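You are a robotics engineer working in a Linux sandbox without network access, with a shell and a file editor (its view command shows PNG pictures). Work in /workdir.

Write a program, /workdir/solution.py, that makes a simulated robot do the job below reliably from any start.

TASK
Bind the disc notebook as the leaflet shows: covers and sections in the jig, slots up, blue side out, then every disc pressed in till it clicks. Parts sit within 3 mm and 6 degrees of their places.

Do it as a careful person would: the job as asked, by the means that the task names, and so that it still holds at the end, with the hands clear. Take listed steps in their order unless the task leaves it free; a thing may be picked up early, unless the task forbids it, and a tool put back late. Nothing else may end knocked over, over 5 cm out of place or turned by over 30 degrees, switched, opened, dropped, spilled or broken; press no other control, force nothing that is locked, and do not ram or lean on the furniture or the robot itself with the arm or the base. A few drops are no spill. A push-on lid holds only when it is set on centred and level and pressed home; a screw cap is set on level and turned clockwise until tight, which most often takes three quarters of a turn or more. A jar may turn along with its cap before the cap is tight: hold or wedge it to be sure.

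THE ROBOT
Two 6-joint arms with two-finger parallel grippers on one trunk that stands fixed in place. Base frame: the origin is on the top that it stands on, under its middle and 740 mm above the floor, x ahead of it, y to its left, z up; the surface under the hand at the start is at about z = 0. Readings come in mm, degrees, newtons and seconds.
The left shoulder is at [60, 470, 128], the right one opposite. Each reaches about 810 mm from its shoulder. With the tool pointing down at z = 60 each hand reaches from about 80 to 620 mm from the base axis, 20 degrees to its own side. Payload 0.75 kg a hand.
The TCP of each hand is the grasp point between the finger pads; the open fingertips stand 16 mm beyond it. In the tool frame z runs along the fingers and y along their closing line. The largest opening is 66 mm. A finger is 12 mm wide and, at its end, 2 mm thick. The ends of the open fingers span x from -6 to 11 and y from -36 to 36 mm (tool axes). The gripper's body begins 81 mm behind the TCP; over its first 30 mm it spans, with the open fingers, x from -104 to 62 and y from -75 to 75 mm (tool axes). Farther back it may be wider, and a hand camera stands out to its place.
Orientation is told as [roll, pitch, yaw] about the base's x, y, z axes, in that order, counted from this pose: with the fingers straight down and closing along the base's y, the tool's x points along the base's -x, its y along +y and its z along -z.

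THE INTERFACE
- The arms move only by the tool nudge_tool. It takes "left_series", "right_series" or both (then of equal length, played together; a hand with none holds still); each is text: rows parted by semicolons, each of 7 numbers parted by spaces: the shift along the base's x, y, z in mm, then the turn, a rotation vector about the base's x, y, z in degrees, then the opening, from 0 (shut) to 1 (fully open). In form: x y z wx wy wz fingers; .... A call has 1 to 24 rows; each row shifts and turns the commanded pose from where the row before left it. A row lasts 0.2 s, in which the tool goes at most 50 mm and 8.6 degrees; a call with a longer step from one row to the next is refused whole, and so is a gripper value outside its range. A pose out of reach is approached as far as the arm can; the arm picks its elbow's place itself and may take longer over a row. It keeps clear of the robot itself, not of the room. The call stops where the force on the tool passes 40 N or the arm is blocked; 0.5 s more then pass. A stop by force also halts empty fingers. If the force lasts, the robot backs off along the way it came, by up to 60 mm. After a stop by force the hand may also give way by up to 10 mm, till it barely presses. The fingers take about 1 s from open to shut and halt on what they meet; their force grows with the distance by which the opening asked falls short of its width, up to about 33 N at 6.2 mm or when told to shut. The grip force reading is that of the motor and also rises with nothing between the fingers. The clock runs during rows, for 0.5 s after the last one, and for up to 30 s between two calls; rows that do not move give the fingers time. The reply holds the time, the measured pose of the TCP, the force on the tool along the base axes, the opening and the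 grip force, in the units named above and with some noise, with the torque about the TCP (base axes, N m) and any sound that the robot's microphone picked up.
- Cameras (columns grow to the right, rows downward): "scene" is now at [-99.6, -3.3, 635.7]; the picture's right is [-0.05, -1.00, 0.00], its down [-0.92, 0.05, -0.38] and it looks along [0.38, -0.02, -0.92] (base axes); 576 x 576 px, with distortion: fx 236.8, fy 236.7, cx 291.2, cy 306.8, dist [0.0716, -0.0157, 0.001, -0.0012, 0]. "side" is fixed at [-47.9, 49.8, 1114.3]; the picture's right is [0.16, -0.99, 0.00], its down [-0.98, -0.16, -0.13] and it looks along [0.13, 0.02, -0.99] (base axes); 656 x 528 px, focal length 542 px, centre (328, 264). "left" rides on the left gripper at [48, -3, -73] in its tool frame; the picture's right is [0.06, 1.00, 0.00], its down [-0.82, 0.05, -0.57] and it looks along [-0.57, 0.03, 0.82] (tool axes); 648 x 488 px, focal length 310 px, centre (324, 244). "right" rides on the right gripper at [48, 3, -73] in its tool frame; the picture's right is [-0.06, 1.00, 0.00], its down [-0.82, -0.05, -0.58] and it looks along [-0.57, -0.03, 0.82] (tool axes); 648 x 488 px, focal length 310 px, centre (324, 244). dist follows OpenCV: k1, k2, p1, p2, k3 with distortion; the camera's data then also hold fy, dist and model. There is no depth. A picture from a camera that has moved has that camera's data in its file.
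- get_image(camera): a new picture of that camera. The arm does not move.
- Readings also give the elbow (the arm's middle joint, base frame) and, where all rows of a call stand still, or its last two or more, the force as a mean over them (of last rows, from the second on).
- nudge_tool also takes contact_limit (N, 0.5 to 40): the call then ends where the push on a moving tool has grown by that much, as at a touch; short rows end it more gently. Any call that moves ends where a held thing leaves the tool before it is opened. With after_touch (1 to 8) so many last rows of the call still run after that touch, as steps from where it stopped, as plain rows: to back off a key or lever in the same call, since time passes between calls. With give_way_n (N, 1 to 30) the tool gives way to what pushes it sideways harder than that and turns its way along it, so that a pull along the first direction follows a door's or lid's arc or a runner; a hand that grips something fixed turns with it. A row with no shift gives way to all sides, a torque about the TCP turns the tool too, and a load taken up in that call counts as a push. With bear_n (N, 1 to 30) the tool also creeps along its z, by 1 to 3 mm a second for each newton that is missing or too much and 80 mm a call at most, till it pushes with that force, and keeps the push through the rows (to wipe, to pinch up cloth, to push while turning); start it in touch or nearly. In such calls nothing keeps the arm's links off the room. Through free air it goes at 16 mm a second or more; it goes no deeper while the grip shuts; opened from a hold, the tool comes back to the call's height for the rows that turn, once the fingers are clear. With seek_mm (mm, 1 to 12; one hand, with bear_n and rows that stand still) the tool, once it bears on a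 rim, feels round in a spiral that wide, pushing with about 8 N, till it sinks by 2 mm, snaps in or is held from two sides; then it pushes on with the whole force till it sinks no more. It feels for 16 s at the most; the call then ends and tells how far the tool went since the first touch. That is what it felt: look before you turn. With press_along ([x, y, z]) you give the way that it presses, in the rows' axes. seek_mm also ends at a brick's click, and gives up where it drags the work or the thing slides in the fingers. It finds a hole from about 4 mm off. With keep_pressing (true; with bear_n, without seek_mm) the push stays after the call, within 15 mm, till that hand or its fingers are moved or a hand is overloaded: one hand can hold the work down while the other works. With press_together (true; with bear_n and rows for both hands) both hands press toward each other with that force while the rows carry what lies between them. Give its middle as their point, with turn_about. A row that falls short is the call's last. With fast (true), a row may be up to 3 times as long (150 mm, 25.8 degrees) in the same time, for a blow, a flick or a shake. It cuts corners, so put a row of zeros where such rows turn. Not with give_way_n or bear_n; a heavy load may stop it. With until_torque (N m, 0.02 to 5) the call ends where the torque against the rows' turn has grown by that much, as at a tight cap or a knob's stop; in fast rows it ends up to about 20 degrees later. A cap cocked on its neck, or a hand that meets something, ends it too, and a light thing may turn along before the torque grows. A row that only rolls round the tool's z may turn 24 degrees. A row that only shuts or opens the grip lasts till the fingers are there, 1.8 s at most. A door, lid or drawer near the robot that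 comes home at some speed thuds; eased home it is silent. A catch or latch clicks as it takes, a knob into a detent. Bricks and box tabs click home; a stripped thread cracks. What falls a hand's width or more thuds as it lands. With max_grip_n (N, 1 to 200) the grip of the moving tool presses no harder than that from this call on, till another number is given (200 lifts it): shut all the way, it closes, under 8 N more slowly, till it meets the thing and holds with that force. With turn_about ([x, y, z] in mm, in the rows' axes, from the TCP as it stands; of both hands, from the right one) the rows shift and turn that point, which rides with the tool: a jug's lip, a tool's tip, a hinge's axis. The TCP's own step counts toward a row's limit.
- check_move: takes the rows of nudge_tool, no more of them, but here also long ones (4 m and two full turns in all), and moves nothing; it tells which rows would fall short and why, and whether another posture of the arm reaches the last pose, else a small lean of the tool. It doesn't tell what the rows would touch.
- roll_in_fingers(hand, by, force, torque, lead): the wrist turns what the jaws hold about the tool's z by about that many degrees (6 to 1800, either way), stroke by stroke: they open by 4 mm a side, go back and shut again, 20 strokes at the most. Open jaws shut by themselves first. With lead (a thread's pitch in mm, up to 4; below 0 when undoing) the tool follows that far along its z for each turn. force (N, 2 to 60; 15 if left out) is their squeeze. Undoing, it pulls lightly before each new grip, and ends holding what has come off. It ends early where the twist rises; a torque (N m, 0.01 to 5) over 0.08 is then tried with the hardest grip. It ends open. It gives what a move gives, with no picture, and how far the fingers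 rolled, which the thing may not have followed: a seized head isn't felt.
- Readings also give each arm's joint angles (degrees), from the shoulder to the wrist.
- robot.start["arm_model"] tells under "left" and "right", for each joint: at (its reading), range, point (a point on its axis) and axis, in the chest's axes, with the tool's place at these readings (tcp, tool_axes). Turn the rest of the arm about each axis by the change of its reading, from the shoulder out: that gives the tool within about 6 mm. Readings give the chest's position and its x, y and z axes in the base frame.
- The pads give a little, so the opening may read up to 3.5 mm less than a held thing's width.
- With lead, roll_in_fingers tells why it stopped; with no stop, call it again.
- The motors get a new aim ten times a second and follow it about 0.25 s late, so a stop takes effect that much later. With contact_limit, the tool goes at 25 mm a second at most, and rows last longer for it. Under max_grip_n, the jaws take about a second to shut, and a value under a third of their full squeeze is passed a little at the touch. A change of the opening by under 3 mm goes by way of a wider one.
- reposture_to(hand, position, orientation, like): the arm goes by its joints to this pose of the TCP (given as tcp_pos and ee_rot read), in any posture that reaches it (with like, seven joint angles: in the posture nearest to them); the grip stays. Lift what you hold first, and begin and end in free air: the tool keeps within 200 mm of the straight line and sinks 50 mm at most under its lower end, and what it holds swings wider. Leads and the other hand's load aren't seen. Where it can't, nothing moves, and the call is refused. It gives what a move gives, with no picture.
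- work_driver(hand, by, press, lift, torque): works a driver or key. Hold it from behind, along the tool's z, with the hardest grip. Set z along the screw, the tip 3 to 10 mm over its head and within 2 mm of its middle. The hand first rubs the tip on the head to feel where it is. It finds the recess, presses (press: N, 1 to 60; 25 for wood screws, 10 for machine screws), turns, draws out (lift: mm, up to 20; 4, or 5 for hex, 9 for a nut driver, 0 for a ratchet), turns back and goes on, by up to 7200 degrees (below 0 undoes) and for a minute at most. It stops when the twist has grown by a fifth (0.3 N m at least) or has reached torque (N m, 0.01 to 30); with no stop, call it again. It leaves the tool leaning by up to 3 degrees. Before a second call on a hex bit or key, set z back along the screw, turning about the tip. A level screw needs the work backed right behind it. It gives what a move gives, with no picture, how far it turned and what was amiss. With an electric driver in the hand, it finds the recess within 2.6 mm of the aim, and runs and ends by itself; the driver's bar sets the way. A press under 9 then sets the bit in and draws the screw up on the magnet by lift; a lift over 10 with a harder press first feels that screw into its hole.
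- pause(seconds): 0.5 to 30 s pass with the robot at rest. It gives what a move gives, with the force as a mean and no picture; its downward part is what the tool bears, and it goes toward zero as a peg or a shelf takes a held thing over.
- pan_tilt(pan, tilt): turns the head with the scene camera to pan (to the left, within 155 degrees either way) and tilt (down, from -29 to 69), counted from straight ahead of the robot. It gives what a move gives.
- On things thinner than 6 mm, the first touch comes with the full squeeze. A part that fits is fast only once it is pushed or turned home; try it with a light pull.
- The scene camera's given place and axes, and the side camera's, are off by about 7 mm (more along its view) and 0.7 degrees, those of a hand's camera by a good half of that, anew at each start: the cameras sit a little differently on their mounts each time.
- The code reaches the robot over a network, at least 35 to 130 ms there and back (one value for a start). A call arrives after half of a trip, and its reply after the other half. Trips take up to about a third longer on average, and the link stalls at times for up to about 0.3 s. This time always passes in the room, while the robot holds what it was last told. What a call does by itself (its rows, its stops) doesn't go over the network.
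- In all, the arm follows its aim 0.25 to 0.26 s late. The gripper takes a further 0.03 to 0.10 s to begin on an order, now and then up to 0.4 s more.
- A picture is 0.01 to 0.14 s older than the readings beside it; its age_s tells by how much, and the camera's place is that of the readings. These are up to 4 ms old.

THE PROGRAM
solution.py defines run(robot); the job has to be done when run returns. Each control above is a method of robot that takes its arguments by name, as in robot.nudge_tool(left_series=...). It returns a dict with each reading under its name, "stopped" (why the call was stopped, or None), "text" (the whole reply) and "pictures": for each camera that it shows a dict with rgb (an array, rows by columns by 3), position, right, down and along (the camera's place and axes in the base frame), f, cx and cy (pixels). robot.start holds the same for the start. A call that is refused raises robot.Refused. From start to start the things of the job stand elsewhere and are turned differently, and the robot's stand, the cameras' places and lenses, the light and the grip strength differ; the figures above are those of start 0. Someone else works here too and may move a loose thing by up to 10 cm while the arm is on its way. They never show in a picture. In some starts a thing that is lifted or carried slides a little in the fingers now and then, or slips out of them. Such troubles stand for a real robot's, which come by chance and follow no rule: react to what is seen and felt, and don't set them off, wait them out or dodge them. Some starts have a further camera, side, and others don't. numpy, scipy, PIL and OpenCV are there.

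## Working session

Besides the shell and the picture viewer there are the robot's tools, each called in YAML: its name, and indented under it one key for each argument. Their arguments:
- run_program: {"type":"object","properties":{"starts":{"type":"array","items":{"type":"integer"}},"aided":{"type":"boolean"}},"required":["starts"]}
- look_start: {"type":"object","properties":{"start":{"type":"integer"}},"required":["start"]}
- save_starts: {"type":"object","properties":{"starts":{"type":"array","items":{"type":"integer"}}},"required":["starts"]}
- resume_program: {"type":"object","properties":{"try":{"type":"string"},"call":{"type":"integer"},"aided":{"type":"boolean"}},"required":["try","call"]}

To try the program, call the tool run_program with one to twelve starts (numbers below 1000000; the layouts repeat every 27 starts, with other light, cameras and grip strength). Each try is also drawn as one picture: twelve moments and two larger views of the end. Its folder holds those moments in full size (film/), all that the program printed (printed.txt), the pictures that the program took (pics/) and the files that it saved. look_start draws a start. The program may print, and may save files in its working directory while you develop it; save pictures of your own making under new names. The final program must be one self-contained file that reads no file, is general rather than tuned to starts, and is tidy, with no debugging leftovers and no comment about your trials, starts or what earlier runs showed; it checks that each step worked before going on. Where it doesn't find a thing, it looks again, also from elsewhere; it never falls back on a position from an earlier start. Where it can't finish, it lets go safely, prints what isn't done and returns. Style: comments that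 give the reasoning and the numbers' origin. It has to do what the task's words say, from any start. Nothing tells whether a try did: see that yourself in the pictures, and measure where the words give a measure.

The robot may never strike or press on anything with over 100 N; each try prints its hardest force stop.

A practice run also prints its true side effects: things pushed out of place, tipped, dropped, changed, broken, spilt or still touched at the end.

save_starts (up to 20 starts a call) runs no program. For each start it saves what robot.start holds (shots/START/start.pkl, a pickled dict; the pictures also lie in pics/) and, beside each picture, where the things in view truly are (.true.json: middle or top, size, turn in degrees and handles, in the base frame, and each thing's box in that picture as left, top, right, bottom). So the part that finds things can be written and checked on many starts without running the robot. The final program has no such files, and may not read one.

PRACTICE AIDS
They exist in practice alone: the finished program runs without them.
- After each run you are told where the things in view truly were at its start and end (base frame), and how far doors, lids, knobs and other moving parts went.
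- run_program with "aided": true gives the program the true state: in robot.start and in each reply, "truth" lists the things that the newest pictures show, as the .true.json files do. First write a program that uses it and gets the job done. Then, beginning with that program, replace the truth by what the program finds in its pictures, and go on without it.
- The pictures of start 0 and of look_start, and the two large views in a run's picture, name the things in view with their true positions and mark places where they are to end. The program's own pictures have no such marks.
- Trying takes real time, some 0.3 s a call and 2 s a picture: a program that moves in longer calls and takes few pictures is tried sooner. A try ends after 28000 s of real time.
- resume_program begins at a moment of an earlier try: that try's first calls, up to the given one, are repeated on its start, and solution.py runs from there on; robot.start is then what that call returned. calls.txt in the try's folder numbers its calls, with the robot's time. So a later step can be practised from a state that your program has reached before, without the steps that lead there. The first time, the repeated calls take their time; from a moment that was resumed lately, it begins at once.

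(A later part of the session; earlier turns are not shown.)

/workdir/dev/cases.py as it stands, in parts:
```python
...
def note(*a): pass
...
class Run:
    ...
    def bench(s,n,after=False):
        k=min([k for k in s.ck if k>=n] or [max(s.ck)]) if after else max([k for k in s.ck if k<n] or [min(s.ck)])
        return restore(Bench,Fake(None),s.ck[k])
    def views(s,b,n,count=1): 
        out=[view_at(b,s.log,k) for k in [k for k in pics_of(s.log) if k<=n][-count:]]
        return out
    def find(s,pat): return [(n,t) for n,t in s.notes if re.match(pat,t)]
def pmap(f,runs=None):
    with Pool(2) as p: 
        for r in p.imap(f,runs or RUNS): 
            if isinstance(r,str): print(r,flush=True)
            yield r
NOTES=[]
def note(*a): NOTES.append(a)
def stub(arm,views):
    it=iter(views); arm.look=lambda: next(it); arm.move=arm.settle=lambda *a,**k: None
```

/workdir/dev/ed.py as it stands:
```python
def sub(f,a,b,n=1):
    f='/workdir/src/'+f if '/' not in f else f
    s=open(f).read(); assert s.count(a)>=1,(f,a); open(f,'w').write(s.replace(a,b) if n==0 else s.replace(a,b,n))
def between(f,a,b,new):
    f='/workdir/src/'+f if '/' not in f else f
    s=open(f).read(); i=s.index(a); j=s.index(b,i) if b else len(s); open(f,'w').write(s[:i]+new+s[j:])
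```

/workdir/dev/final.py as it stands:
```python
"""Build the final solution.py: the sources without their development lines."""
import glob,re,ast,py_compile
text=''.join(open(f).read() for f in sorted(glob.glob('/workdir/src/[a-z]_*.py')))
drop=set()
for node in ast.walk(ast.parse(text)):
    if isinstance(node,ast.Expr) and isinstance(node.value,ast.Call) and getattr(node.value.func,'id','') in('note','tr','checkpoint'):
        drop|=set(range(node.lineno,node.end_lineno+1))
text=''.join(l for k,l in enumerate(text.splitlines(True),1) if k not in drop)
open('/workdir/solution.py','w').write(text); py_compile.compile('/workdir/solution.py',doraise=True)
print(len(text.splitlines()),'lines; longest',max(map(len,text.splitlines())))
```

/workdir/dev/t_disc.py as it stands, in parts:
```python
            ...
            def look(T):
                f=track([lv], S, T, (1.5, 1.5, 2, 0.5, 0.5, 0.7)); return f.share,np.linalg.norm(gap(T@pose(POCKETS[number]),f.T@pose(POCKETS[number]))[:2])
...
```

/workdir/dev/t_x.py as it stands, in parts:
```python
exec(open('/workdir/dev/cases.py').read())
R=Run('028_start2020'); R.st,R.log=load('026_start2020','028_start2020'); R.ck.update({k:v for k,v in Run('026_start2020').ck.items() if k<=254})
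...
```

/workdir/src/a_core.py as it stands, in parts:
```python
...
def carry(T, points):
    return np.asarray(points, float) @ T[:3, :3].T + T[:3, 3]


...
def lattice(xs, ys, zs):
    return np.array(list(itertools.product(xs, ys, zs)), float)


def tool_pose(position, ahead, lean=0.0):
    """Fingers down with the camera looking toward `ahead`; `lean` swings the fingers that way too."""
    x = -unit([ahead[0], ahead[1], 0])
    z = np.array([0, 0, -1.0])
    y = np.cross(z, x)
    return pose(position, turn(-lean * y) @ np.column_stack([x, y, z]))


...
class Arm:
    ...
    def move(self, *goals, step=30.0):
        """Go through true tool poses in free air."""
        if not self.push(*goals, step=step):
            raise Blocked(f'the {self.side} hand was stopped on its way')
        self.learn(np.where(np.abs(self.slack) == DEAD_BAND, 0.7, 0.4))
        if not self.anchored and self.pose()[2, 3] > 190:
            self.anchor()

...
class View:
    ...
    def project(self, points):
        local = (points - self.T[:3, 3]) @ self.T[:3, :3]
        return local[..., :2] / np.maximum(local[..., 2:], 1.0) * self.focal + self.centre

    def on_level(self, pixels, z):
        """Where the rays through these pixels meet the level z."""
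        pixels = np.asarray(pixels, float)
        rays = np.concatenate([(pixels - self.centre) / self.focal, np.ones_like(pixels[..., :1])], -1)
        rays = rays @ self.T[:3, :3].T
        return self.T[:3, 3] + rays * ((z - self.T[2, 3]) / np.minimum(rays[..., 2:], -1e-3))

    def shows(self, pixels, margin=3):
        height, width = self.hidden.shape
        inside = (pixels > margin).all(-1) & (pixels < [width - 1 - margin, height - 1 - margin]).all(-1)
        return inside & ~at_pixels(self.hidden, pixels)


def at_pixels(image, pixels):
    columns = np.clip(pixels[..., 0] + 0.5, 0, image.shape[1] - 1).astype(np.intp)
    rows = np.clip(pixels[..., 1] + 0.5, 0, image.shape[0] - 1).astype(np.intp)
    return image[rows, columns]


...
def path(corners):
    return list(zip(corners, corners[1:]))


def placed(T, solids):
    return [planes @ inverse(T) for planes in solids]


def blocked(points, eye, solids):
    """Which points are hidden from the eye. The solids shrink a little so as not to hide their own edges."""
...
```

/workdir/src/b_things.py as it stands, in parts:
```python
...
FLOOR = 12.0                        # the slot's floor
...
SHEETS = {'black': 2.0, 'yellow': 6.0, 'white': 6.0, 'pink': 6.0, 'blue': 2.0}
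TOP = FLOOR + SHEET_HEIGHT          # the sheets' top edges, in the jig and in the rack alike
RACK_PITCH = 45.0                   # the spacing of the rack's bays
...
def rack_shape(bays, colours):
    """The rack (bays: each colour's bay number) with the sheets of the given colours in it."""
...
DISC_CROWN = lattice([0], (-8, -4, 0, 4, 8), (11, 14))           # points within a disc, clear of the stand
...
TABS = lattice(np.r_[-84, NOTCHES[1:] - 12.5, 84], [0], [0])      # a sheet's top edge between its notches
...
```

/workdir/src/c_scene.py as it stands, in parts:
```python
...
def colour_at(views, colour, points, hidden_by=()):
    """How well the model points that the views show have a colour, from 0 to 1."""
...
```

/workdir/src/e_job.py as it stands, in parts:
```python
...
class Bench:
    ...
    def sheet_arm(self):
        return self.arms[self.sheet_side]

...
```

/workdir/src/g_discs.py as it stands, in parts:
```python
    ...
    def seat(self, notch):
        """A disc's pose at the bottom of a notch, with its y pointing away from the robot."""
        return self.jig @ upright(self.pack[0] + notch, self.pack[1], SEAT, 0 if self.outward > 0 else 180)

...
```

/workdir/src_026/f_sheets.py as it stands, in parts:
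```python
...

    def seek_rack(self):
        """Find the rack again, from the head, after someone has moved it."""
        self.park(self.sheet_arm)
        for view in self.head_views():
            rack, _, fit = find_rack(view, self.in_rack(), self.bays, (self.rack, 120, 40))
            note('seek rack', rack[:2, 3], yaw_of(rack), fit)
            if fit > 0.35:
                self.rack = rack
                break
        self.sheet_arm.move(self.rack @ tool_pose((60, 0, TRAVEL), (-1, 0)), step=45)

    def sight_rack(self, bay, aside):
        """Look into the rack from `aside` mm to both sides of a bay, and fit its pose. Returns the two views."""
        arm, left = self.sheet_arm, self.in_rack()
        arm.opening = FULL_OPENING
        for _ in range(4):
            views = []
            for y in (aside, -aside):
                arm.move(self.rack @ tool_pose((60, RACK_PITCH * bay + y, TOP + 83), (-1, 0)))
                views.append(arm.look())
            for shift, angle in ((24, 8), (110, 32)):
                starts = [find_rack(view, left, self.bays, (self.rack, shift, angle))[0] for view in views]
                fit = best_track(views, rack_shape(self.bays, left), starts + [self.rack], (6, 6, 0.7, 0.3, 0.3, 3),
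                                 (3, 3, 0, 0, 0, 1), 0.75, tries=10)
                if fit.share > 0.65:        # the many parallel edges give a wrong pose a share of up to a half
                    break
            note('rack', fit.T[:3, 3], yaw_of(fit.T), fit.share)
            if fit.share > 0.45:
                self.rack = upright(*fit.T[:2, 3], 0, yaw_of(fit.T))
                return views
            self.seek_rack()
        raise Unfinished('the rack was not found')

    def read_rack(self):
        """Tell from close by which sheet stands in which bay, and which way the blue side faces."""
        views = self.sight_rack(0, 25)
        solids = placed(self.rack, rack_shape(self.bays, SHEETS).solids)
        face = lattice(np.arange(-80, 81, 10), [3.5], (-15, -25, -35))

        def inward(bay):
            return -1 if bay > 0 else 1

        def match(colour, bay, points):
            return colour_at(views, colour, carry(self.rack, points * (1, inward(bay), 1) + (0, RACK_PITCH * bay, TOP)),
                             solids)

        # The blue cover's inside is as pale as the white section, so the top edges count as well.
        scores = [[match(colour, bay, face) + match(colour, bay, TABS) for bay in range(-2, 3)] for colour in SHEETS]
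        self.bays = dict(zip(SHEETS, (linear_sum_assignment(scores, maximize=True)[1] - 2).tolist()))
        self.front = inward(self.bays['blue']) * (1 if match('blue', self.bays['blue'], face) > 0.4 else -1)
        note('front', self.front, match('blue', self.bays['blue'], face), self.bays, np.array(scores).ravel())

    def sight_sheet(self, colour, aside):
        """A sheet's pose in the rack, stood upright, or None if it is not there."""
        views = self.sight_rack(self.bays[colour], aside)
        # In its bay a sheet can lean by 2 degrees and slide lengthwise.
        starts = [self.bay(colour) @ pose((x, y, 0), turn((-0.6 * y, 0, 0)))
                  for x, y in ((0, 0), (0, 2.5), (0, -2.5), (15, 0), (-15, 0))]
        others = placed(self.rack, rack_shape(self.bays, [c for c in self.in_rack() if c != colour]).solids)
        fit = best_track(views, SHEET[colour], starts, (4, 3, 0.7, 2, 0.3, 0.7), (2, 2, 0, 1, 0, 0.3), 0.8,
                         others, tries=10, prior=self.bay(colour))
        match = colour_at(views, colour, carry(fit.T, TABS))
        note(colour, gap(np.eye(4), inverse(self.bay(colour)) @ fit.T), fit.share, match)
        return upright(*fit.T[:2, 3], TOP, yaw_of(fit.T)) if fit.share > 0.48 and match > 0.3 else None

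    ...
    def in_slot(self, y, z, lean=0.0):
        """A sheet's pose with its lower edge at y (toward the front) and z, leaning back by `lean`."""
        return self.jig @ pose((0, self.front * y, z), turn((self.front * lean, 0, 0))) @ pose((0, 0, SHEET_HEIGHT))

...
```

```bash
cd /workdir; cat dev/lib.py; cat > dev/t_front.py <<'E'
exec(open('/workdir/dev/cases.py').read())
RUNS=[os.path.basename(d) for d in sorted(glob.glob('/workdir/runs/02[23569]_*'))]
def one(run):
    try:
        R=Run(run); n,t=R.find('rack')[0]; b=R.bench(n); views=R.views(b,n,2)
        stub(b.sheet_arm,views); NOTES.clear(); b.read_rack()
    except Exception as e: return f'{run} {e!r}'
    bay=b.bays['blue']; inward=-1 if bay>0 else 1
    solids = placed(b.rack, rack_shape(b.bays, SHEETS).solids)
    face = lattice(np.arange(-80, 81, 10), [3.5], (-15, -25, -35))
    out=[]
    for s in (inward,-inward):
        P=carry(b.rack, face*(1,s,1)+(0,RACK_PITCH*bay,TOP))
        cnt=sum((v.shows(v.project(P))&~blocked(P,v.T[:3,3],solids)).sum() for v in views)
        out.append(f'n={cnt} blue={colour_at(views,"blue",P,solids):.2f} white={colour_at(views,"white",P,solids):.2f}')
    return f'{run} bay {bay} front {b.front} | in: {out[0]} | out: {out[1]}'
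list(pmap(one))
E
timeout 560 python3 dev/t_front.py
```

```text
import sys,pickle,json,time,os,glob
exec(''.join(open(f).read() for f in sorted(glob.glob('/workdir/src/[a-y]_*.py'))))
np.set_printoptions(precision=2,suppress=True,linewidth=190,floatmode='fixed')
def truth(i):
    t={}
    for c in ['scene','side','left','right']:
        f=f'/workdir/shots/{i}/pics/000_{c}.true.json'
        if os.path.exists(f):
            for th in json.load(open(f))['things']: t[(th['name'],tuple(th['centre']))]=th
    return list(t.values())
class Fake:
    def __init__(s,st): s.start=st
def draw(view,items,s=2,pts=()):
    im=cv2.resize(view.rgb,None,fx=s,fy=s,interpolation=cv2.INTER_CUBIC)
    h=cv2.resize(view.hidden.astype(np.uint8),None,fx=s,fy=s); im[(cv2.dilate(h,np.ones((3,3)))-h)>0]=(255,0,255)
    for it in items:
        _,px,_=it[0].outline(view,it[1],it[2] if len(it)>2 else ())
        for p in px: cv2.circle(im,tuple(np.round((p+.5)*s-.5).astype(int)),1,(0,255,0),-1)
    for p in pts: cv2.circle(im,tuple(np.round((view.project(np.array(p,float))+.5)*s-.5).astype(int)),2,(0,255,255),-1)
    return im
def save(ims,cols=2,f='/workdir/pics/z.png'):
    ims=list(ims); H=max(i.shape[0] for i in ims); W=max(i.shape[1] for i in ims)
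    ims=[np.pad(i,((0,H-i.shape[0]),(0,W-i.shape[1]),(0,0))) for i in ims]
    ims+=[ims[0]*0]*(-len(ims)%cols)
    cv2.imwrite(f,np.vstack([np.hstack(ims[k:k+cols]) for k in range(0,len(ims),cols)])[...,::-1])
def load(*parts):
    st=None; log=[]
    for run in parts:
        d=pickle.load(open(f'/workdir/runs/{run}/log.pkl','rb')); base=d[2] if len(d)>2 else 0
        st=st or d[0]; log=log[:base]+d[1]
    return st,log
exec(open('/workdir/dev/wrap.py').read())
def state(run,n,cls=None):
    return restore(cls or Bench,Fake(None),pickle.load(open(f'/workdir/runs/{run}/check.pkl','rb'))[n])
def view_at(b,log,n):
    """view of call n (1-based) with the bench's calibration"""
    name,k,r=log[n-1]; b.link.now=[x[2] for x in log[:n] if 'left_tcp_pos' in x[2]][-1]
    b.link.picture=lambda c:r['pictures'][c]
    return b.arms[k['camera']].look() if k['camera'] in b.arms else View(r['pictures'][k['camera']])
def pics_of(log,first=1,cam=None): return [i+1 for i,x in enumerate(log) if x[0]=='get_image' and i+1>=first and cam in(None,x[1]['camera'])]
022_start28 bay -1 front 1 | in: n=79 blue=0.93 white=0.03 | out: n=0 blue=0.00 white=0.00
022_start32 bay -1 front 1 | in: n=74 blue=0.87 white=0.04 | out: n=0 blue=0.00 white=0.00
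022_start39 bay -1 front 1 | in: n=53 blue=0.90 white=0.04 | out: n=0 blue=0.00 white=0.00
022_start40 bay -1 front 1 | in: n=55 blue=0.90 white=0.04 | out: n=0 blue=0.00 white=0.00
022_start44 bay -1 front 1 | in: n=79 blue=0.93 white=0.01 | out: n=0 blue=0.00 white=0.00
022_start45 bay -1 front 1 | in: n=74 blue=0.88 white=0.03 | out: n=0 blue=0.00 white=0.00
022_start46 bay -1 front 1 | in: n=82 blue=0.92 white=0.04 | out: n=0 blue=0.00 white=0.00
022_start48 bay -1 front 1 | in: n=68 blue=0.89 white=0.04 | out: n=0 blue=0.00 white=0.00
022_start50 bay -1 front 1 | in: n=52 blue=0.88 white=0.09 | out: n=0 blue=0.00 white=0.00
022_start51 bay -1 front 1 | in: n=69 blue=0.92 white=0.02 | out: n=0 blue=0.00 white=0.00
022_start52 bay -1 front 1 | in: n=68 blue=0.90 white=0.05 | out: n=0 blue=0.00 white=0.00
022_start53 bay -1 front 1 | in: n=56 blue=0.92 white=0.03 | out: n=0 blue=0.00 white=0.00
023_start1001 bay -1 front 1 | in: n=68 blue=0.90 white=0.04 | out: n=0 blue=0.00 white=0.00
023_start1002 bay -1 front 1 | in: n=66 blue=0.92 white=0.05 | out: n=0 blue=0.00 white=0.00
023_start1003 bay -1 front 1 | in: n=76 blue=0.91 white=0.05 | out: n=0 blue=0.00 white=0.00
023_start1004 bay -1 front 1 | in: n=57 blue=0.97 white=0.01 | out: n=0 blue=0.00 white=0.00
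023_start1005 bay -1 front 1 | in: n=63 blue=0.91 white=0.03 | out: n=0 blue=0.00 white=0.00
023_start1006 bay -1 front 1 | in: n=61 blue=0.90 white=0.03 | out: n=0 blue=0.00 white=0.00
023_start1007 bay -1 front 1 | in: n=60 blue=0.92 white=0.03 | out: n=0 blue=0.00 white=0.00
023_start1008 bay -1 front 1 | in: n=74 blue=0.90 white=0.03 | out: n=0 blue=0.00 white=0.00
023_start1009 bay -1 front 1 | in: n=66 blue=0.90 white=0.03 | out: n=0 blue=0.00 white=0.00
023_start1010 bay -1 front 1 | in: n=83 blue=0.94 white=0.01 | out: n=0 blue=0.00 white=0.00
023_start1011 bay -1 front 1 | in: n=53 blue=0.98 white=0.00 | out: n=0 blue=0.00 white=0.00
023_start1012 bay -1 front 1 | in: n=68 blue=0.93 white=0.03 | out: n=0 blue=0.00 white=0.00
025_start2013 bay -1 front 1 | in: n=80 blue=0.95 white=0.02 | out: n=0 blue=0.00 white=0.00
025_start2014 bay -1 front 1 | in: n=70 blue=0.89 white=0.04 | out: n=0 blue=0.00 white=0.00
025_start2015 bay -1 front 1 | in: n=71 blue=0.92 white=0.03 | out: n=0 blue=0.00 white=0.00
025_start2016 bay -1 front 1 | in: n=59 blue=0.90 white=0.06 | out: n=0 blue=0.00 white=0.00
025_start2017 bay -1 front 1 | in: n=76 blue=0.90 white=0.04 | out: n=0 blue=0.00 white=0.00
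025_start2018 bay -1 front 1 | in: n=64 blue=0.89 white=0.06 | out: n=0 blue=0.00 white=0.00
025_start2019 bay -1 front 1 | in: n=57 blue=0.96 white=0.00 | out: n=0 blue=0.00 white=0.00
025_start2020 bay -1 front 1 | in: n=73 blue=0.90 white=0.04 | out: n=0 blue=0.00 white=0.00
025_start2021 bay -1 front 1 | in: n=75 blue=0.89 white=0.03 | out: n=0 blue=0.00 white=0.00
025_start2022 bay -1 front 1 | in: n=79 blue=0.91 white=0.03 | out: n=0 blue=0.00 white=0.00
025_start2023 bay -1 front 1 | in: n=80 blue=0.89 white=0.03 | out: n=0 blue=0.00 white=0.00
025_start2024 bay -1 front 1 | in: n=69 blue=0.90 white=0.04 | out: n=0 blue=0.00 white=0.00
026_start2014 bay -1 front 1 | in: n=102 blue=0.60 white=0.02 | out: n=17 blue=0.99 white=0.00
026_start2017 bay -1 front 1 | in: n=102 blue=0.52 white=0.05 | out: n=34 blue=1.00 white=0.00
026_start2020 bay -1 front 1 | in: n=102 blue=0.51 white=0.11 | out: n=17 blue=0.99 white=0.00
026_start2023 bay -1 front 1 | in: n=102 blue=0.43 white=0.07 | out: n=34 blue=0.82 white=0.01
026_start3024 bay -1 front 1 | in: n=101 blue=0.48 white=0.08 | out: n=34 blue=0.93 white=0.00
026_start3025 bay -1 front 1 | in: n=102 blue=0.45 white=0.04 | out: n=51 blue=1.00 white=0.00
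026_start3026 bay -1 front 1 | in: n=99 blue=0.51 white=0.05 | out: n=17 blue=1.00 white=0.00
026_start3027 bay -1 front 1 | in: n=90 blue=0.86 white=0.05 | out: n=0 blue=0.00 white=0.00
026_start3029 bay -1 front 1 | in: n=96 blue=0.74 white=0.05 | out: n=0 blue=0.00 white=0.00
026_start3036 bay -1 front 1 | in: n=95 blue=0.44 white=0.03 | out: n=34 blue=0.92 white=0.00
026_start3049 bay -1 front 1 | in: n=102 blue=0.42 white=0.03 | out: n=51 blue=0.92 white=0.00
026_start3050 bay -1 front 1 | in: n=102 blue=0.41 white=0.04 | out: n=51 blue=0.99 white=0.00
029_start4025 bay -1 front 1 | in: n=96 blue=0.50 white=0.03 | out: n=34 blue=1.00 white=0.00
029_start4027 bay -1 front 1 | in: n=86 blue=0.84 white=0.01 | out: n=0 blue=0.00 white=0.00
029_start4030 bay -1 front 1 | in: n=102 blue=0.44 white=0.03 | out: n=34 blue=0.97 white=0.00
029_start4032 bay -1 front 1 | in: n=102 blue=0.49 white=0.07 | out: n=17 blue=1.00 white=0.00
029_start4034 bay -1 front 1 | in: n=100 blue=0.73 white=0.03 | out: n=17 blue=1.00 white=0.00
029_start4035 bay -1 front 1 | in: n=85 blue=0.52 white=0.04 | out: n=17 blue=0.56 white=0.00
029_start4037 bay -1 front 1 | in: n=102 blue=0.43 white=0.04 | out: n=51 blue=0.84 white=0.01
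029_start4039 bay -1 front 1 | in: n=102 blue=0.40 white=0.04 | out: n=51 blue=0.86 white=0.00
029_start4041 bay -1 front 1 | in: n=102 blue=0.46 white=0.03 | out: n=51 blue=0.94 white=0.00
029_start4043 bay -1 front 1 | in: n=99 blue=0.69 white=0.07 | out: n=17 blue=0.99 white=0.00
029_start4044 bay -1 front 1 | in: n=89 blue=0.75 white=0.04 | out: n=0 blue=0.00 white=0.00
029_start4045 bay -1 front 1 | in: n=102 blue=0.48 white=0.11 | out: n=17 blue=0.97 white=0.00
```

```bash
cd /workdir; cat > dev/t_front.py <<'E'
exec(open('/workdir/dev/cases.py').read())
RUNS=[os.path.basename(d) for d in sorted(glob.glob('/workdir/runs/02[69]_*'))]
def one(run):
    R=Run(run); n,t=R.find('rack')[0]; b=R.bench(n); views=R.views(b,n,2)
    stub(b.sheet_arm,views); NOTES.clear(); b.read_rack(); S=NOTES[-1][-1].reshape(5,5)
    tot=sorted(S[range(5),p].sum() for p in itertools.permutations(range(5)))
    bay=b.bays['blue']; inward=-1 if bay>0 else 1
    face = lattice(np.arange(-80, 81, 10), [3.5], (-15, -25, -35))
    solids = placed(b.rack, rack_shape(b.bays, SHEETS).solids)
    P=carry(b.rack, face*(1,inward,1)+(0,RACK_PITCH*bay,TOP))
    far=colour_at(views[:1],'blue',P,solids); near=colour_at(views[1:],'blue',P,solids)
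    c=[c for c in b.bays if b.bays[c]==-2][0]
    n2,_=R.find(c)[0]; b2=R.bench(n2); v2=R.views(b2,n2,2)
    P=carry(b.rack, face*(1,-inward,1)+(0,RACK_PITCH*bay,TOP))
    back=[colour_at([v],'blue',P,solids) for v in v2]; pale=[colour_at([v],'white',P,solids) for v in v2]
    return f'{run} far {far:.2f} near {near:.2f} | from behind ({c}) blue {np.array(back)} white {np.array(pale)} | margin {tot[-1]-tot[-2]:.2f} diag {np.array([S[i,b.bays[c]+2] for i,c in enumerate(SHEETS)])}'
list(pmap(one))
E
timeout 560 python3 dev/t_front.py
```

```text
026_start2014 far 0.87 near 0.34 | from behind (white) blue [0.00 0.00] white [0.22 0.49] | margin 2.54 diag [1.36 1.99 1.49 2.00 1.52]
026_start2017 far 0.88 near 0.16 | from behind (white) blue [0.00 0.00] white [0.46 0.81] | margin 2.26 diag [1.19 1.99 1.91 1.99 1.34]
026_start2020 far 0.87 near 0.14 | from behind (white) blue [0.00 0.00] white [0.73 0.84] | margin 2.23 diag [1.13 2.00 2.00 2.00 1.33]
026_start2023 far 0.86 near 0.00 | from behind (white) blue [0.00 0.00] white [0.45 0.73] | margin 2.10 diag [1.23 1.99 1.77 1.55 1.14]
026_start3024 far 0.83 near 0.15 | from behind (white) blue [0.00 0.00] white [0.59 0.77] | margin 2.07 diag [1.14 1.99 1.94 2.00 1.19]
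026_start3025 far 0.89 near 0.02 | from behind (white) blue [0.00 0.00] white [0.62 0.74] | margin 2.26 diag [1.26 2.00 1.85 2.00 1.32]
026_start3026 far 0.86 near 0.17 | from behind (white) blue [0.00 0.00] white [0.73 0.92] | margin 2.39 diag [1.30 2.00 1.91 2.00 1.36]
026_start3027 far 0.94 near 0.81 | from behind (white) blue [0.00 0.00] white [0.73 0.76] | margin 2.13 diag [0.99 2.00 1.85 2.00 1.79]
026_start3029 far 0.85 near 0.65 | from behind (white) blue [0.00 0.00] white [0.72 0.80] | margin 2.66 diag [1.19 2.00 1.77 1.98 1.67]
026_start3036 far 0.81 near 0.12 | from behind (white) blue [0.00 0.00] white [0.12 0.58] | margin 2.54 diag [1.54 1.98 1.89 2.00 1.42]
026_start3049 far 0.85 near 0.00 | from behind (white) blue [0.00 0.00] white [0.88 0.97] | margin 2.12 diag [1.36 1.91 2.00 1.57 1.09]
026_start3050 far 0.81 near 0.00 | from behind (white) blue [0.00 0.00] white [0.22 0.82] | margin 2.30 diag [1.45 1.95 1.95 2.00 1.28]
029_start4025 far 0.87 near 0.17 | from behind (white) blue [0.00 0.00] white [0.26 0.19] | margin 2.50 diag [1.41 2.00 1.55 1.94 1.41]
029_start4027 far 0.91 near 0.80 | from behind (white) blue [0.00 0.00] white [0.27 0.32] | margin 2.59 diag [1.05 2.00 1.61 2.00 1.77]
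029_start4030 far 0.85 near 0.04 | from behind (white) blue [0.00 0.00] white [0.79 1.00] | margin 2.08 diag [1.25 1.99 1.99 2.00 1.24]
029_start4032 far 0.87 near 0.11 | from behind (white) blue [0.00 0.00] white [0.31 0.90] | margin 2.23 diag [1.21 1.95 1.80 1.87 1.33]
029_start4034 far 0.89 near 0.57 | from behind (white) blue [0.00 0.00] white [0.53 0.55] | margin 2.16 diag [0.89 1.99 1.83 1.99 1.58]
029_start4035 far 0.78 near 0.34 | from behind (white) blue [0.00 0.00] white [0.30 0.88] | margin 2.66 diag [1.43 1.99 1.80 1.74 1.48]
029_start4037 far 0.84 near 0.01 | from behind (white) blue [0.00 0.00] white [0.49 0.48] | margin 2.32 diag [1.51 1.99 1.74 2.00 1.14]
029_start4039 far 0.81 near 0.00 | from behind (white) blue [0.00 0.00] white [0.82 0.97] | margin 2.12 diag [1.56 1.90 1.91 2.00 1.00]
029_start4041 far 0.88 near 0.05 | from behind (white) blue [0.00 0.00] white [0.42 0.57] | margin 1.94 diag [1.11 1.97 1.87 2.00 1.21]
029_start4043 far 0.85 near 0.55 | from behind (white) blue [0.00 0.00] white [0.16 0.74] | margin 2.38 diag [0.98 1.98 1.97 1.99 1.51]
029_start4044 far 0.84 near 0.68 | from behind (white) blue [0.00 0.00] white [0.68 0.74] | margin 2.46 diag [0.94 2.00 1.87 2.00 1.65]
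029_start4045 far 0.83 near 0.12 | from behind (white) blue [0.00 0.00] white [0.69 0.78] | margin 2.30 diag [1.28 2.00 1.90 2.00 1.25]
```

```bash
cd /workdir; cat > /tmp/e.py <<'E'
exec(open('/workdir/dev/ed.py').read())
between('f_sheets.py',"        def match(colour, bay, points):","    def sight_sheet(",
'''        def match(views, colour, bay, points):
            return colour_at(views, colour, carry(self.rack, points * (1, inward(bay), 1) + (0, RACK_PITCH * bay, TOP)),
                             solids)

        # The blue cover's inside is as pale as the white section, so the top edges count as well.
        scores = [[match(both, colour, bay, face) + match(both, colour, bay, TABS) for bay in range(-2, 3)]
                  for colour in SHEETS]
        self.bays = dict(zip(SHEETS, (linear_sum_assignment(scores, maximize=True)[1] - 2).tolist()))
        # From 70 mm aside, the face shows over its neighbour even if the cover leans away.
        bay = self.bays['blue']
        self.sheet_arm.move(self.over_rack(RACK_PITCH * bay + 70 * inward(bay)))
        blue = match([self.sheet_arm.look()], 'blue', bay, face)
        self.front = inward(bay) if blue > 0.4 else -inward(bay)
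        note('front', self.front, blue, self.bays, np.array(scores).ravel())

''')
sub('f_sheets.py',"        views = self.sight_rack(0, 25)\n","        both = self.sight_rack(0, 25)\n")
sub('f_sheets.py',"arm.move(self.rack @ tool_pose((60, RACK_PITCH * bay + y, TOP + 83), (-1, 0)))","arm.move(self.over_rack(RACK_PITCH * bay + y))")
sub('f_sheets.py',"    def seek_rack(self):",'''    def over_rack(self, y):
        """The tool's pose for looking along the sheets in the rack, from y across it."""
        return self.rack @ tool_pose((60, y, TOP + 83), (-1, 0))

    def seek_rack(self):''')
sub('f_sheets.py',"if fit.share > 0.45:\n                self.rack","if fit.share > 0.48:\n                self.rack")
E
python3 /tmp/e.py; sed -n 1,75p src/f_sheets.py; grep -h "\] rack" runs/02[69]_*/notes.txt | awk '{print $NF}' | sort -n | head -12 | tr '\n' ' '
cat > dev/t_face.py <<'E'
exec(open('/workdir/dev/cases.py').read())
RUNS=[os.path.basename(d) for d in sorted(glob.glob('/workdir/runs/02[69]_*'))]
def one(run):
    R=Run(run); out={}
    for n,t in R.find('seated'):
        b=R.bench(n,after=True); v=R.views(b,n,1)[0]; v.T=b.watch@v.T
        face = lattice(np.arange(-70, 71, 10), [0], (-18, -26, -34))
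        c=b.stacked[-1]
        out[c]=(colour_at([v],c,carry(b.in_slot(0,FLOOR),face)), float(t.split()[-2]))
    return f'{run} '+' '.join(f'{c}:{a:.2f}/{s:.2f}' for c,(a,s) in out.items())
list(pmap(one))
E
timeout 500 python3 dev/t_face.py
```

```text
    # ---------------------------------------------------------------- sheets

    def in_rack(self):
        return [colour for colour in SHEETS if colour not in self.stacked]

    def bay(self, colour):
        return self.rack @ pose((0, RACK_PITCH * self.bays[colour], TOP))

    def over_rack(self, y):
        """The tool's pose for looking along the sheets in the rack, from y across it."""
        return self.rack @ tool_pose((60, y, TOP + 83), (-1, 0))

    def seek_rack(self):
        """Find the rack again, from the head, after someone has moved it."""
        self.park(self.sheet_arm)
        for view in self.head_views():
            rack, _, fit = find_rack(view, self.in_rack(), self.bays, (self.rack, 120, 40))
            note('seek rack', rack[:2, 3], yaw_of(rack), fit)
            if fit > 0.35:
                self.rack = rack
                break
        self.sheet_arm.move(self.rack @ tool_pose((60, 0, TRAVEL), (-1, 0)), step=45)

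    def sight_rack(self, bay, aside):
        """Look into the rack from `aside` mm to both sides of a bay, and fit its pose. Returns the two views."""
        arm, left = self.sheet_arm, self.in_rack()
        arm.opening = FULL_OPENING
        for _ in range(4):
            views = []
            for y in (aside, -aside):
                arm.move(self.over_rack(RACK_PITCH * bay + y))
                views.append(arm.look())
            for shift, angle in ((24, 8), (110, 32)):
                starts = [find_rack(view, left, self.bays, (self.rack, shift, angle))[0] for view in views]
                fit = best_track(views, rack_shape(self.bays, left), starts + [self.rack], (6, 6, 0.7, 0.3, 0.3, 3),
                                 (3, 3, 0, 0, 0, 1), 0.75, tries=10)
                if fit.share > 0.65:        # the many parallel edges give a wrong pose a share of up to a half
                    break
            note('rack', fit.T[:3, 3], yaw_of(fit.T), fit.share)
            if fit.share > 0.48:
                self.rack = upright(*fit.T[:2, 3], 0, yaw_of(fit.T))
                return views
            self.seek_rack()
        raise Unfinished('the rack was not found')

    def read_rack(self):
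        """Tell from close by which sheet stands in which bay, and which way the blue side faces."""
        both = self.sight_rack(0, 25)
        solids = placed(self.rack, rack_shape(self.bays, SHEETS).solids)
        face = lattice(np.arange(-80, 81, 10), [3.5], (-15, -25, -35))

        def inward(bay):
            return -1 if bay > 0 else 1

        def match(views, colour, bay, points):
            return colour_at(views, colour, carry(self.rack, points * (1, inward(bay), 1) + (0, RACK_PITCH * bay, TOP)),
                             solids)

        # The blue cover's inside is as pale as the white section, so the top edges count as well.
        scores = [[match(both, colour, bay, face) + match(both, colour, bay, TABS) for bay in range(-2, 3)]
                  for colour in SHEETS]
        self.bays = dict(zip(SHEETS, (linear_sum_assignment(scores, maximize=True)[1] - 2).tolist()))
        # From 70 mm aside, the face shows over its neighbour even if the cover leans away.
        bay = self.bays['blue']
        self.sheet_arm.move(self.over_rack(RACK_PITCH * bay + 70 * inward(bay)))
        blue = match([self.sheet_arm.look()], 'blue', bay, face)
        self.front = inward(bay) if blue > 0.4 else -inward(bay)
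        note('front', self.front, blue, self.bays, np.array(scores).ravel())

    def sight_sheet(self, colour, aside):
        """A sheet's pose in the rack, stood upright, or None if it is not there."""
        views = self.sight_rack(self.bays[colour], aside)
        # In its bay a sheet can lean by 2 degrees and slide lengthwise.
        starts = [self.bay(colour) @ pose((x, y, 0), turn((-0.6 * y, 0, 0)))
0.53 0.61 0.62 0.62 0.63 0.65 0.67 0.68 0.68 0.68 0.69 0.69 026_start2014 black:0.98/0.90 yellow:0.99/0.77 white:1.00/0.80 pink:1.00/0.74 blue:1.00/0.80
026_start2017 black:0.93/0.92 yellow:0.99/0.84 white:1.00/0.82 pink:1.00/0.77 blue:1.00/0.95
026_start2020 black:0.93/0.87 yellow:1.00/0.80 white:1.00/0.77 pink:1.00/0.78 blue:1.00/0.83
026_start2023 black:0.94/0.88 yellow:1.00/0.88 white:1.00/0.77 pink:1.00/0.82 blue:1.00/0.81
026_start3024 black:0.94/0.91 yellow:1.00/0.84 white:1.00/0.82 pink:1.00/0.78 blue:1.00/0.93
026_start3025 black:0.96/0.89 yellow:0.99/0.75 white:1.00/0.76 pink:1.00/0.76 blue:1.00/0.81
026_start3026 black:0.99/0.85 yellow:0.98/0.81 white:1.00/0.82 pink:1.00/0.75 blue:1.00/0.82
026_start3027 black:0.93/0.89 yellow:0.98/0.76 white:1.00/0.82 pink:1.00/0.71 blue:1.00/0.81
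026_start3029 black:0.99/0.89 yellow:0.99/0.75 white:1.00/0.73 pink:1.00/0.72 blue:1.00/0.87
026_start3036 black:0.97/0.89 yellow:1.00/0.99 white:1.00/0.80 pink:1.00/0.72 blue:1.00/0.89
026_start3049 black:0.93/0.89 yellow:1.00/0.83 white:1.00/0.79 pink:1.00/0.73 blue:0.99/0.92
026_start3050 black:0.93/0.91 yellow:0.99/0.83 white:1.00/0.85 pink:1.00/0.78 blue:1.00/0.91
029_start4025 black:0.93/0.91 yellow:0.99/0.84 white:1.00/0.76 pink:1.00/0.72 blue:1.00/0.79
029_start4027 black:0.93/0.86 yellow:1.00/0.79 white:1.00/0.72 pink:1.00/0.75 blue:1.00/0.84
029_start4030 black:0.98/0.88 yellow:0.95/0.75 white:1.00/0.77 pink:1.00/0.73 blue:1.00/0.79
029_start4032 black:0.93/0.88 yellow:0.97/0.77 white:1.00/0.83 pink:1.00/0.85 blue:1.00/0.94
029_start4034 black:0.93/0.83 yellow:0.98/0.81 white:1.00/0.79 pink:1.00/0.78 blue:1.00/0.86
029_start4035 black:0.93/0.84 yellow:1.00/0.83 white:1.00/0.71 pink:1.00/0.77 blue:1.00/0.93
029_start4037 black:0.97/0.87 yellow:1.00/0.80 white:1.00/0.75 pink:1.00/0.76 blue:1.00/0.82
029_start4039 black:0.96/0.91 yellow:0.99/0.71 white:1.00/0.78 pink:1.00/0.78 blue:1.00/0.89
029_start4041 black:0.93/0.86 yellow:1.00/0.82 white:1.00/0.82 pink:1.00/0.76 blue:1.00/0.86
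029_start4043 black:0.93/0.84 yellow:0.99/0.88 white:1.00/0.85 pink:1.00/0.78 blue:1.00/0.91
029_start4044 black:0.94/0.89 yellow:0.98/0.88 white:1.00/0.79 pink:1.00/0.74 blue:1.00/0.81
029_start4045 black:0.94/0.91 yellow:1.00/0.81 white:1.00/0.81 pink:1.00/0.79 blue:1.00/0.84
```

```bash
cd /workdir; python3 dev/final.py; awk 'length>120{print FILENAME": "FNR": "length}' solution.py; cat > dev/unused.py <<'E'
import ast,re,collections
src=open('/workdir/solution.py').read(); tree=ast.parse(src)
loads=collections.Counter()
for n in ast.walk(tree):
    if isinstance(n,ast.Name) and isinstance(n.ctx,ast.Load): loads[n.id]+=1
    if isinstance(n,ast.Attribute) and isinstance(n.ctx,ast.Load): loads[n.attr]+=1
for n in ast.walk(tree):
    if isinstance(n,(ast.FunctionDef,ast.ClassDef)) and not loads[n.name] and not n.name.startswith('__'): print('unused def',n.name)
    if isinstance(n,ast.Attribute) and isinstance(n.ctx,ast.Store) and not loads[n.attr]: print('unused attr',n.attr,n.lineno)
for n in tree.body:
    if isinstance(n,ast.Assign):
        for t in ast.walk(n):
            if isinstance(t,ast.Name) and isinstance(t.ctx,ast.Store) and not loads[t.id]: print('unused global',t.id)
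    if isinstance(n,(ast.Import,ast.ImportFrom)):
        for a in n.names:
            if not loads[a.asname or a.name]: print('unused import',a.name)
import builtins
defined={n.id for n in ast.walk(tree) if isinstance(n,ast.Name) and isinstance(n.ctx,ast.Store)}|{n.name for n in ast.walk(tree) if isinstance(n,(ast.FunctionDef,ast.ClassDef))}|{a.arg for n in ast.walk(tree) if isinstance(n,ast.arguments) for a in n.args+n.kwonlyargs+[x for x in (n.vararg,n.kwarg) if x]}|{a.asname or a.name for n in ast.walk(tree) if isinstance(n,(ast.Import,ast.ImportFrom)) for a in n.names}|{n.name for n in ast.walk(tree) if isinstance(n,ast.ExceptHandler)}
print('undefined',{n.id for n in ast.walk(tree) if isinstance(n,ast.Name)}-defined-set(dir(builtins)))
for f in ast.walk(tree):
    if isinstance(f,ast.FunctionDef):
        st={n.id for n in ast.walk(f) if isinstance(n,ast.Name) and isinstance(n.ctx,ast.Store)}|{a.arg for a in f.args.args}
        ld={n.id for n in ast.walk(f) if isinstance(n,ast.Name) and isinstance(n.ctx,ast.Load)}
        u=st-ld-{'_','self'}
        if u: print('unused local',f.name,u)
E
python3 dev/unused.py; head -20 solution.py; ls src; grep -n "#" solution.py | grep -i -E "run|start|trial|try|test|earlier|seen" 
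```

```text
1670 lines; longest 124
solution.py: 724: 124
solution.py: 1048: 123
solution.py: 1623: 122
unused def run
unused def on_level
undefined set()
import contextlib
import itertools
from collections import namedtuple

import cv2
import numpy as np
from scipy.optimize import least_squares, linear_sum_assignment
from scipy.spatial import ConvexHull


class Unfinished(Exception):
    """A step could not be done; the message says which."""


class Blocked(Unfinished):
    """A move through what should have been free air was stopped."""


class Slipped(Unfinished):
    """What the hand held has left it."""
a_core.py
b_things.py
c_scene.py
d_calib.py
e_job.py
f_sheets.py
g_discs.py
z_run.py
23:# ------------------------------------------------------------------ geometry
754:        # The slot's dark part shifts with the light, so the edges get several starts across it.
790:        # In the whole table, only places near something red are worth the full test.
833:            # Only places with a strong colour in some bay are worth the full test.
1047:        self.pack = np.zeros(2)                 # the white section's top edge in the jig's frame, as last seen
1402:                # It falls straight down: into the jig, or back into its bay, where the next try looks for it.
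```

```bash
cd /workdir; sed -n '724p;1048p;1623p' solution.py; grep -ln on_level dev/*.py | head -20; cat dev/wrap.py; cat dev/m1.py
```

```text
            total = total + weight * (at_pixels(image, pixels) * shown).sum(1) / np.maximum(shown.sum(1), 0.6 * len(points))
        self.source = None                      # the tool's pose where the held part was taken, and the lift that frees it
        self.bound = [notch for notch in self.bound if colour_at(views, 'red', carry(self.seat(notch), DISC_CROWN)) > 0.4]


# ---- development wrapper
import pickle, os, time, traceback, sys
np.set_printoptions(precision=2,suppress=True,linewidth=200,floatmode='fixed')
LOG=[]; WALL=[time.time()]; BASE=[0]; CHECK={}
def note(*a):
    print(f'[{BASE[0]+len(LOG)}]',*[round(float(x),2) if isinstance(x,(float,np.floating)) else x for x in a])
class Logged:
    def __init__(s,robot): s._r=robot; s.start=robot.start; s.Refused=robot.Refused
    def __getattr__(s,name):
        def call(**k):
            try: r=getattr(s._r,name)(**k)
            except s.Refused as e:
                LOG.append((name,k,{'refused':str(e)})); note('REFUSED',name,e); raise
            LOG.append((name,k,r)); WALL.append(time.time())
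            if r.get('stopped'): note('STOP',r['stopped'])
            for line in r.get('text','').split('\n'):
                if line.strip() and not line.startswith(('time_s','left','right','chest','head','taken','every row','stops so far','stopped in')): note('TEXT',line[:300])
            return r
        return call
def _plain(o): return pickle.dumps({k:v for k,v in vars(o).items() if k not in('link','arms')})
def checkpoint(b,name=''):
    n=BASE[0]+len(LOG); note('CHECKPOINT',name,'wall',int(time.time()-WALL[0]),'sim',b.link.now['time_s'])
    CHECK[n]=(_plain(b),{s:_plain(a) for s,a in b.arms.items()},{k:v for k,v in b.link.now.items() if k!='pictures'})
def restore(cls,robot,state):
    b=cls.__new__(cls); b.link=Link(robot); b.link.now=state[2]; vars(b).update(pickle.loads(state[0])); b.arms={}
    for s,d in state[1].items():
        a=b.arms[s]=Arm.__new__(Arm); a.link=b.link; vars(a).update(pickle.loads(d))
    return b
def resumed(cls,robot,run,n):
    BASE[0]=n
    return restore(cls,robot,pickle.load(open(f'/workdir/runs/{run}/check.pkl','rb'))[n])
def run(robot):
    r=Logged(robot)
    try: main(r)
    except Exception: traceback.print_exc(file=sys.stdout,limit=-4); traceback.print_exc(file=_out)
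    finally:
        pickle.dump((robot.start,LOG,BASE[0]),open('log.pkl','wb')); pickle.dump(CHECK,open('check.pkl','wb'))
def tr(b,name,near=None):
    for t in [x for x in LOG if 'truth' in x[2]][-1:] and [x for x in LOG if 'truth' in x[2]][-1][2]['truth']:
        if name in t['name'] and (near is None or t['centre'][2]>near and np.linalg.norm(t['centre'][:2]-b.jig[:2,3])<100): note('   truth',t['name'],t['centre'],t['yaw'],t['tilt'],t['foot_top_z'])
import builtins
_out=open('notes.txt','w') if __name__!='__main__' else sys.stdout
def note(*a):
    print(f'[{BASE[0]+len(LOG)}]',*[round(float(x),2) if isinstance(x,(float,np.floating)) else x for x in a],file=_out,flush=True)
    if a[0] in ('STOP','REFUSED'): print(f'[{BASE[0]+len(LOG)}]',*a)
def main(robot):
    final_run(robot)
```

```bash
cd /workdir; grep -l slipped runs/*/notes.txt; for f in $(grep -l slipped runs/02[3569]*/notes.txt); do echo == $f; grep -B4 -A6 slipped $f | cut -c1-170 | head -24; done; ls runs/026_start3024; ls
```

```text
runs/022_start28/notes.txt
runs/023_start1001/notes.txt
runs/029_start4044/notes.txt
== runs/023_start1001/notes.txt
[133] rack [144.46 268.65 110.56] 104.44 0.61
[133] white [ 0.06  0.09 -0.05  0.02 -0.04 -0.05] 0.88 0.95
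[138] last look [-0.66 -0.17  0.82 -0.34  1.61  0.11] 0.96 0.83
[142] taken [-1.07 -0.97 -0.52  0.06  0.38 -0.17] 5.1
[143] slipped
[144] STOP stopped in row 1 (left hand): the held thing left the tool; the commanded pose is now the measured one
== runs/029_start4044/notes.txt
[122] white [-0.09 -0.21  0.20  0.25  0.02 -0.01] 0.94 1.0
[126] last look [-0.44 -0.37 -0.55  0.15  0.22  0.09] 0.87
[130] taken [-1.90 -1.39 -0.16  0.16  0.17 -0.14] 5.2
[131] STOP stopped in row 8 (left hand): the held thing left the tool; the commanded pose is now the measured one
[132] slipped
[139] rack [118.40 266.11  -0.47] 97.39 0.82
[139] white [ 0.85 -0.21 -0.45  0.09 -0.05 -0.20] 0.93 1.0
[142] last look [-0.14 -0.44 -0.06  0.03  0.10 -0.08] 0.95
[146] taken [-0.99 -0.57 -3.68  0.34  0.52 -0.24] 5.2
[149] in hand [ 0.17  0.13  0.75 -0.06  0.73  0.22] 0.96
[154] in hand [-0.76  0.72 -0.01 -0.11 -0.20  0.15] 0.97
calls.txt
check.pkl
film
film.png
log.pkl
notes.txt
pics
printed.txt
solution.py
__pycache__
dev
pics
runs
shots
solution.py
src
src_025
src_026
start0
```

```bash
cd /workdir; for f in runs/02[2356]_*/; do p=$(tail -n1 $f/printed.txt | cut -c1-150); case "$p" in *"is bound"*) ;; *) echo "$f $p";; esac; done; grep -l "left the tool" runs/*/notes.txt; grep -B8 -A12 "slipped" runs/022_start28/notes.txt | cut -c1-200
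```

```text
runs/023_start1001/ Not done: the left hand was stopped on its way. Sheets not in the jig: white, pink, blue; discs not pressed in: 7.
runs/025_start2014/ Not done: a disc was not found. Sheets not in the jig: none; discs not pressed in: 2.
runs/025_start2017/ Not done: a disc could not be brought into its notch. Sheets not in the jig: none; discs not pressed in: 7.
runs/025_start2020/ Not done: the blue sheet was not where it had been seen. Sheets not in the jig: blue; discs not pressed in: 7.
runs/025_start2023/ Not done: the black sheet does not stand in its place. Sheets not in the jig: yellow, white, pink, blue; discs not pressed in: 7.
runs/026_start2020/ Not done: a disc was not found. Sheets not in the jig: none; discs not pressed in: 1.
runs/020_start4/notes.txt
runs/020_start5/notes.txt
runs/020_start9/notes.txt
runs/022_start28/notes.txt
runs/023_start1001/notes.txt
runs/029_start4044/notes.txt
[152] pinch 13.5 [-0.78  0.50 -0.54  0.39  0.27 -0.46]
[155] seated 2.3 113.55 0.83 True
[155] CHECKPOINT white wall 273 sim 256.0
[159] rack [ 78.73 195.93 112.33] 118.55 0.79
[159] pink [-0.03  0.01 -0.01  0.22 -0.10 -0.04] 0.89 1.0
[162] last look [ 0.63  0.34  0.65 -0.05 -0.00 -0.01] 0.86 1.0
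[166] taken [ 0.33  0.08 -1.34  0.14 -0.26  0.33] 5.2
[167] STOP stopped in row 9 (left hand): the held thing left the tool; the commanded pose is now the measured one
[167] slipped
[174] rack [ 75.95 201.79 112.25] 118.48 0.65
[174] pink [-0.00  0.05  0.08  0.27 -0.09  0.02] 0.87 1.0
[177] last look [ 0.31  0.17  0.74 -0.11  0.01  0.25] 0.82 0.83
[181] taken [-1.51  0.59 -2.14  0.03 -0.05 -0.05] 5.2
[184] in hand [-1.02  0.13 -1.57  0.13 -0.51  0.49] 0.85
[190] in hand [-1.23  1.03  0.13  0.25 -0.06  0.22] 0.95
[196] lowered [ 0.64 -0.31  0.14  0.07 -0.20  0.25] [-0.7, 0.0, 2.5] 36.7
[206] pinch 19.5 [-1.44 -0.09 -1.31 -0.07  0.27 -0.21]
[209] seated 2.76 114.28 0.82 True
[209] CHECKPOINT pink wall 397 sim 350.3
[213] rack [ 77.63 197.13 112.47] 118.55 0.86
[213] blue [-0.13 -0.04  0.14  0.18 -0.06 -0.01] 0.84 0.94
```

```bash
cd /workdir; for f in runs/020_start4 runs/020_start5 runs/020_start9; do echo == $f; grep -B4 -A3 "left the tool" $f/notes.txt | cut -c1-200; tail -2 $f/printed.txt | cut -c1-200; done
```

```text
== runs/020_start4
[55] rack [120.59 190.35 110.25] 121.84 0.68
[55] black [ 0.80  1.44  6.00 -0.82 -0.46 -0.36] 0.67 0.55
[58] last look [-0.45 -0.27  0.20 -0.63  1.01  0.32] 0.86 0.83
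[61] taken [ 0.01  1.81 -0.26 -0.31  0.26 -0.40] 1.9
[63] STOP stopped in row 7 (left hand): the held thing left the tool; the commanded pose is now the measured one
Traceback (most recent call last):
  File "solution.py", line 1518, in run
    try: main(r)
<run_path>.Slipped
== runs/020_start5
[339] taken [-0.62 -1.40  0.83 -0.21 -0.20 -0.08] 3.9
[345] held None pack [0.60 2.10] 0.98
[351] over [ 1.49  1.75 18.83]
[352] press [ 5.84  3.10 14.11] [2.5, 9.7, 19.4]
[353] STOP stopped in row 8 (right hand): the held thing left the tool; the commanded pose is now the measured one
Traceback (most recent call last):
  File "solution.py", line 1518, in run
    try: main(r)
<run_path>.Slipped
== runs/020_start9
[392] grip angle 0 193.84
[396] last look [-0.61 -0.37 -0.07  1.73 -1.06  0.55] 0.64 0.8
[399] taken [ 0.69 -1.53 -0.25  0.01 -0.12 -0.46] 4.0
[400] slid [ 0.00 12.00  0.00] [ 0.65 -3.51 -0.15 -0.41 -0.21 -0.57] [-0.1, -8.0, 2.8]
[402] STOP stopped in row 20 (right hand): the held thing left the tool; the commanded pose is now the measured one
Traceback (most recent call last):
  File "solution.py", line 1518, in run
    try: main(r)
<run_path>.Slipped
```

```bash
cd /workdir; cat > /tmp/e.py <<'E'
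exec(open('/workdir/dev/ed.py').read())
sub('a_core.py',"import contextlib\n",'''"""Bind the disc notebook: five sheets from the rack into the jig, then seven discs into their notches.

The head finds the jig, the rack and the disc stand. The arms' readings are off by more than a notch
allows (about 2 mm), so each arm is first calibrated by looking at the jig from several poses.
The hand on the rack's side then stacks the sheets, from the black cover to the blue one, while the
other hand's camera watches. That other hand then presses the discs in, each until it is heard to
click. Every part is sighted afresh before it is gripped, and checked once it is in place.
"""
import contextlib
''')
between('a_core.py',"    def on_level(","    def shows(","")
sub('c_scene.py',"""            total = total + weight * (at_pixels(image, pixels) * shown).sum(1) / np.maximum(shown.sum(1), 0.6 * len(points))
""","""            count = np.maximum(shown.sum(1), 0.6 * len(points))
            total = total + weight * (at_pixels(image, pixels) * shown).sum(1) / count
""")
sub('e_job.py',"# the tool's pose where the held part was taken, and the lift that frees it","# the tool's pose where the held part was taken, and its lift")
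sub('g_discs.py',"""        self.bound = [notch for notch in self.bound if colour_at(views, 'red', carry(self.seat(notch), DISC_CROWN)) > 0.4]
""","""        self.bound = [notch for notch in self.bound
                      if colour_at(views, 'red', carry(self.seat(notch), DISC_CROWN)) > 0.4]
""")
E
python3 /tmp/e.py; python3 dev/final.py; python3 dev/unused.py; python3 - <<'E'
used=set(range(18))|{20,22,28,32,39,40,44,45,46,48,50,51,52,53}
want=[0,1,3,5,6,8,10,13,15,17,19,23,24,25,26]
print([(s,s%27) for s in range(5000,5027) if s%27 in want])
E
```

```text
1673 lines; longest 120
unused def run
undefined set()
[(5000, 5), (5001, 6), (5003, 8), (5005, 10), (5008, 13), (5010, 15), (5012, 17), (5014, 19), (5018, 23), (5019, 24), (5020, 25), (5021, 26), (5022, 0), (5023, 1), (5025, 3)]
```

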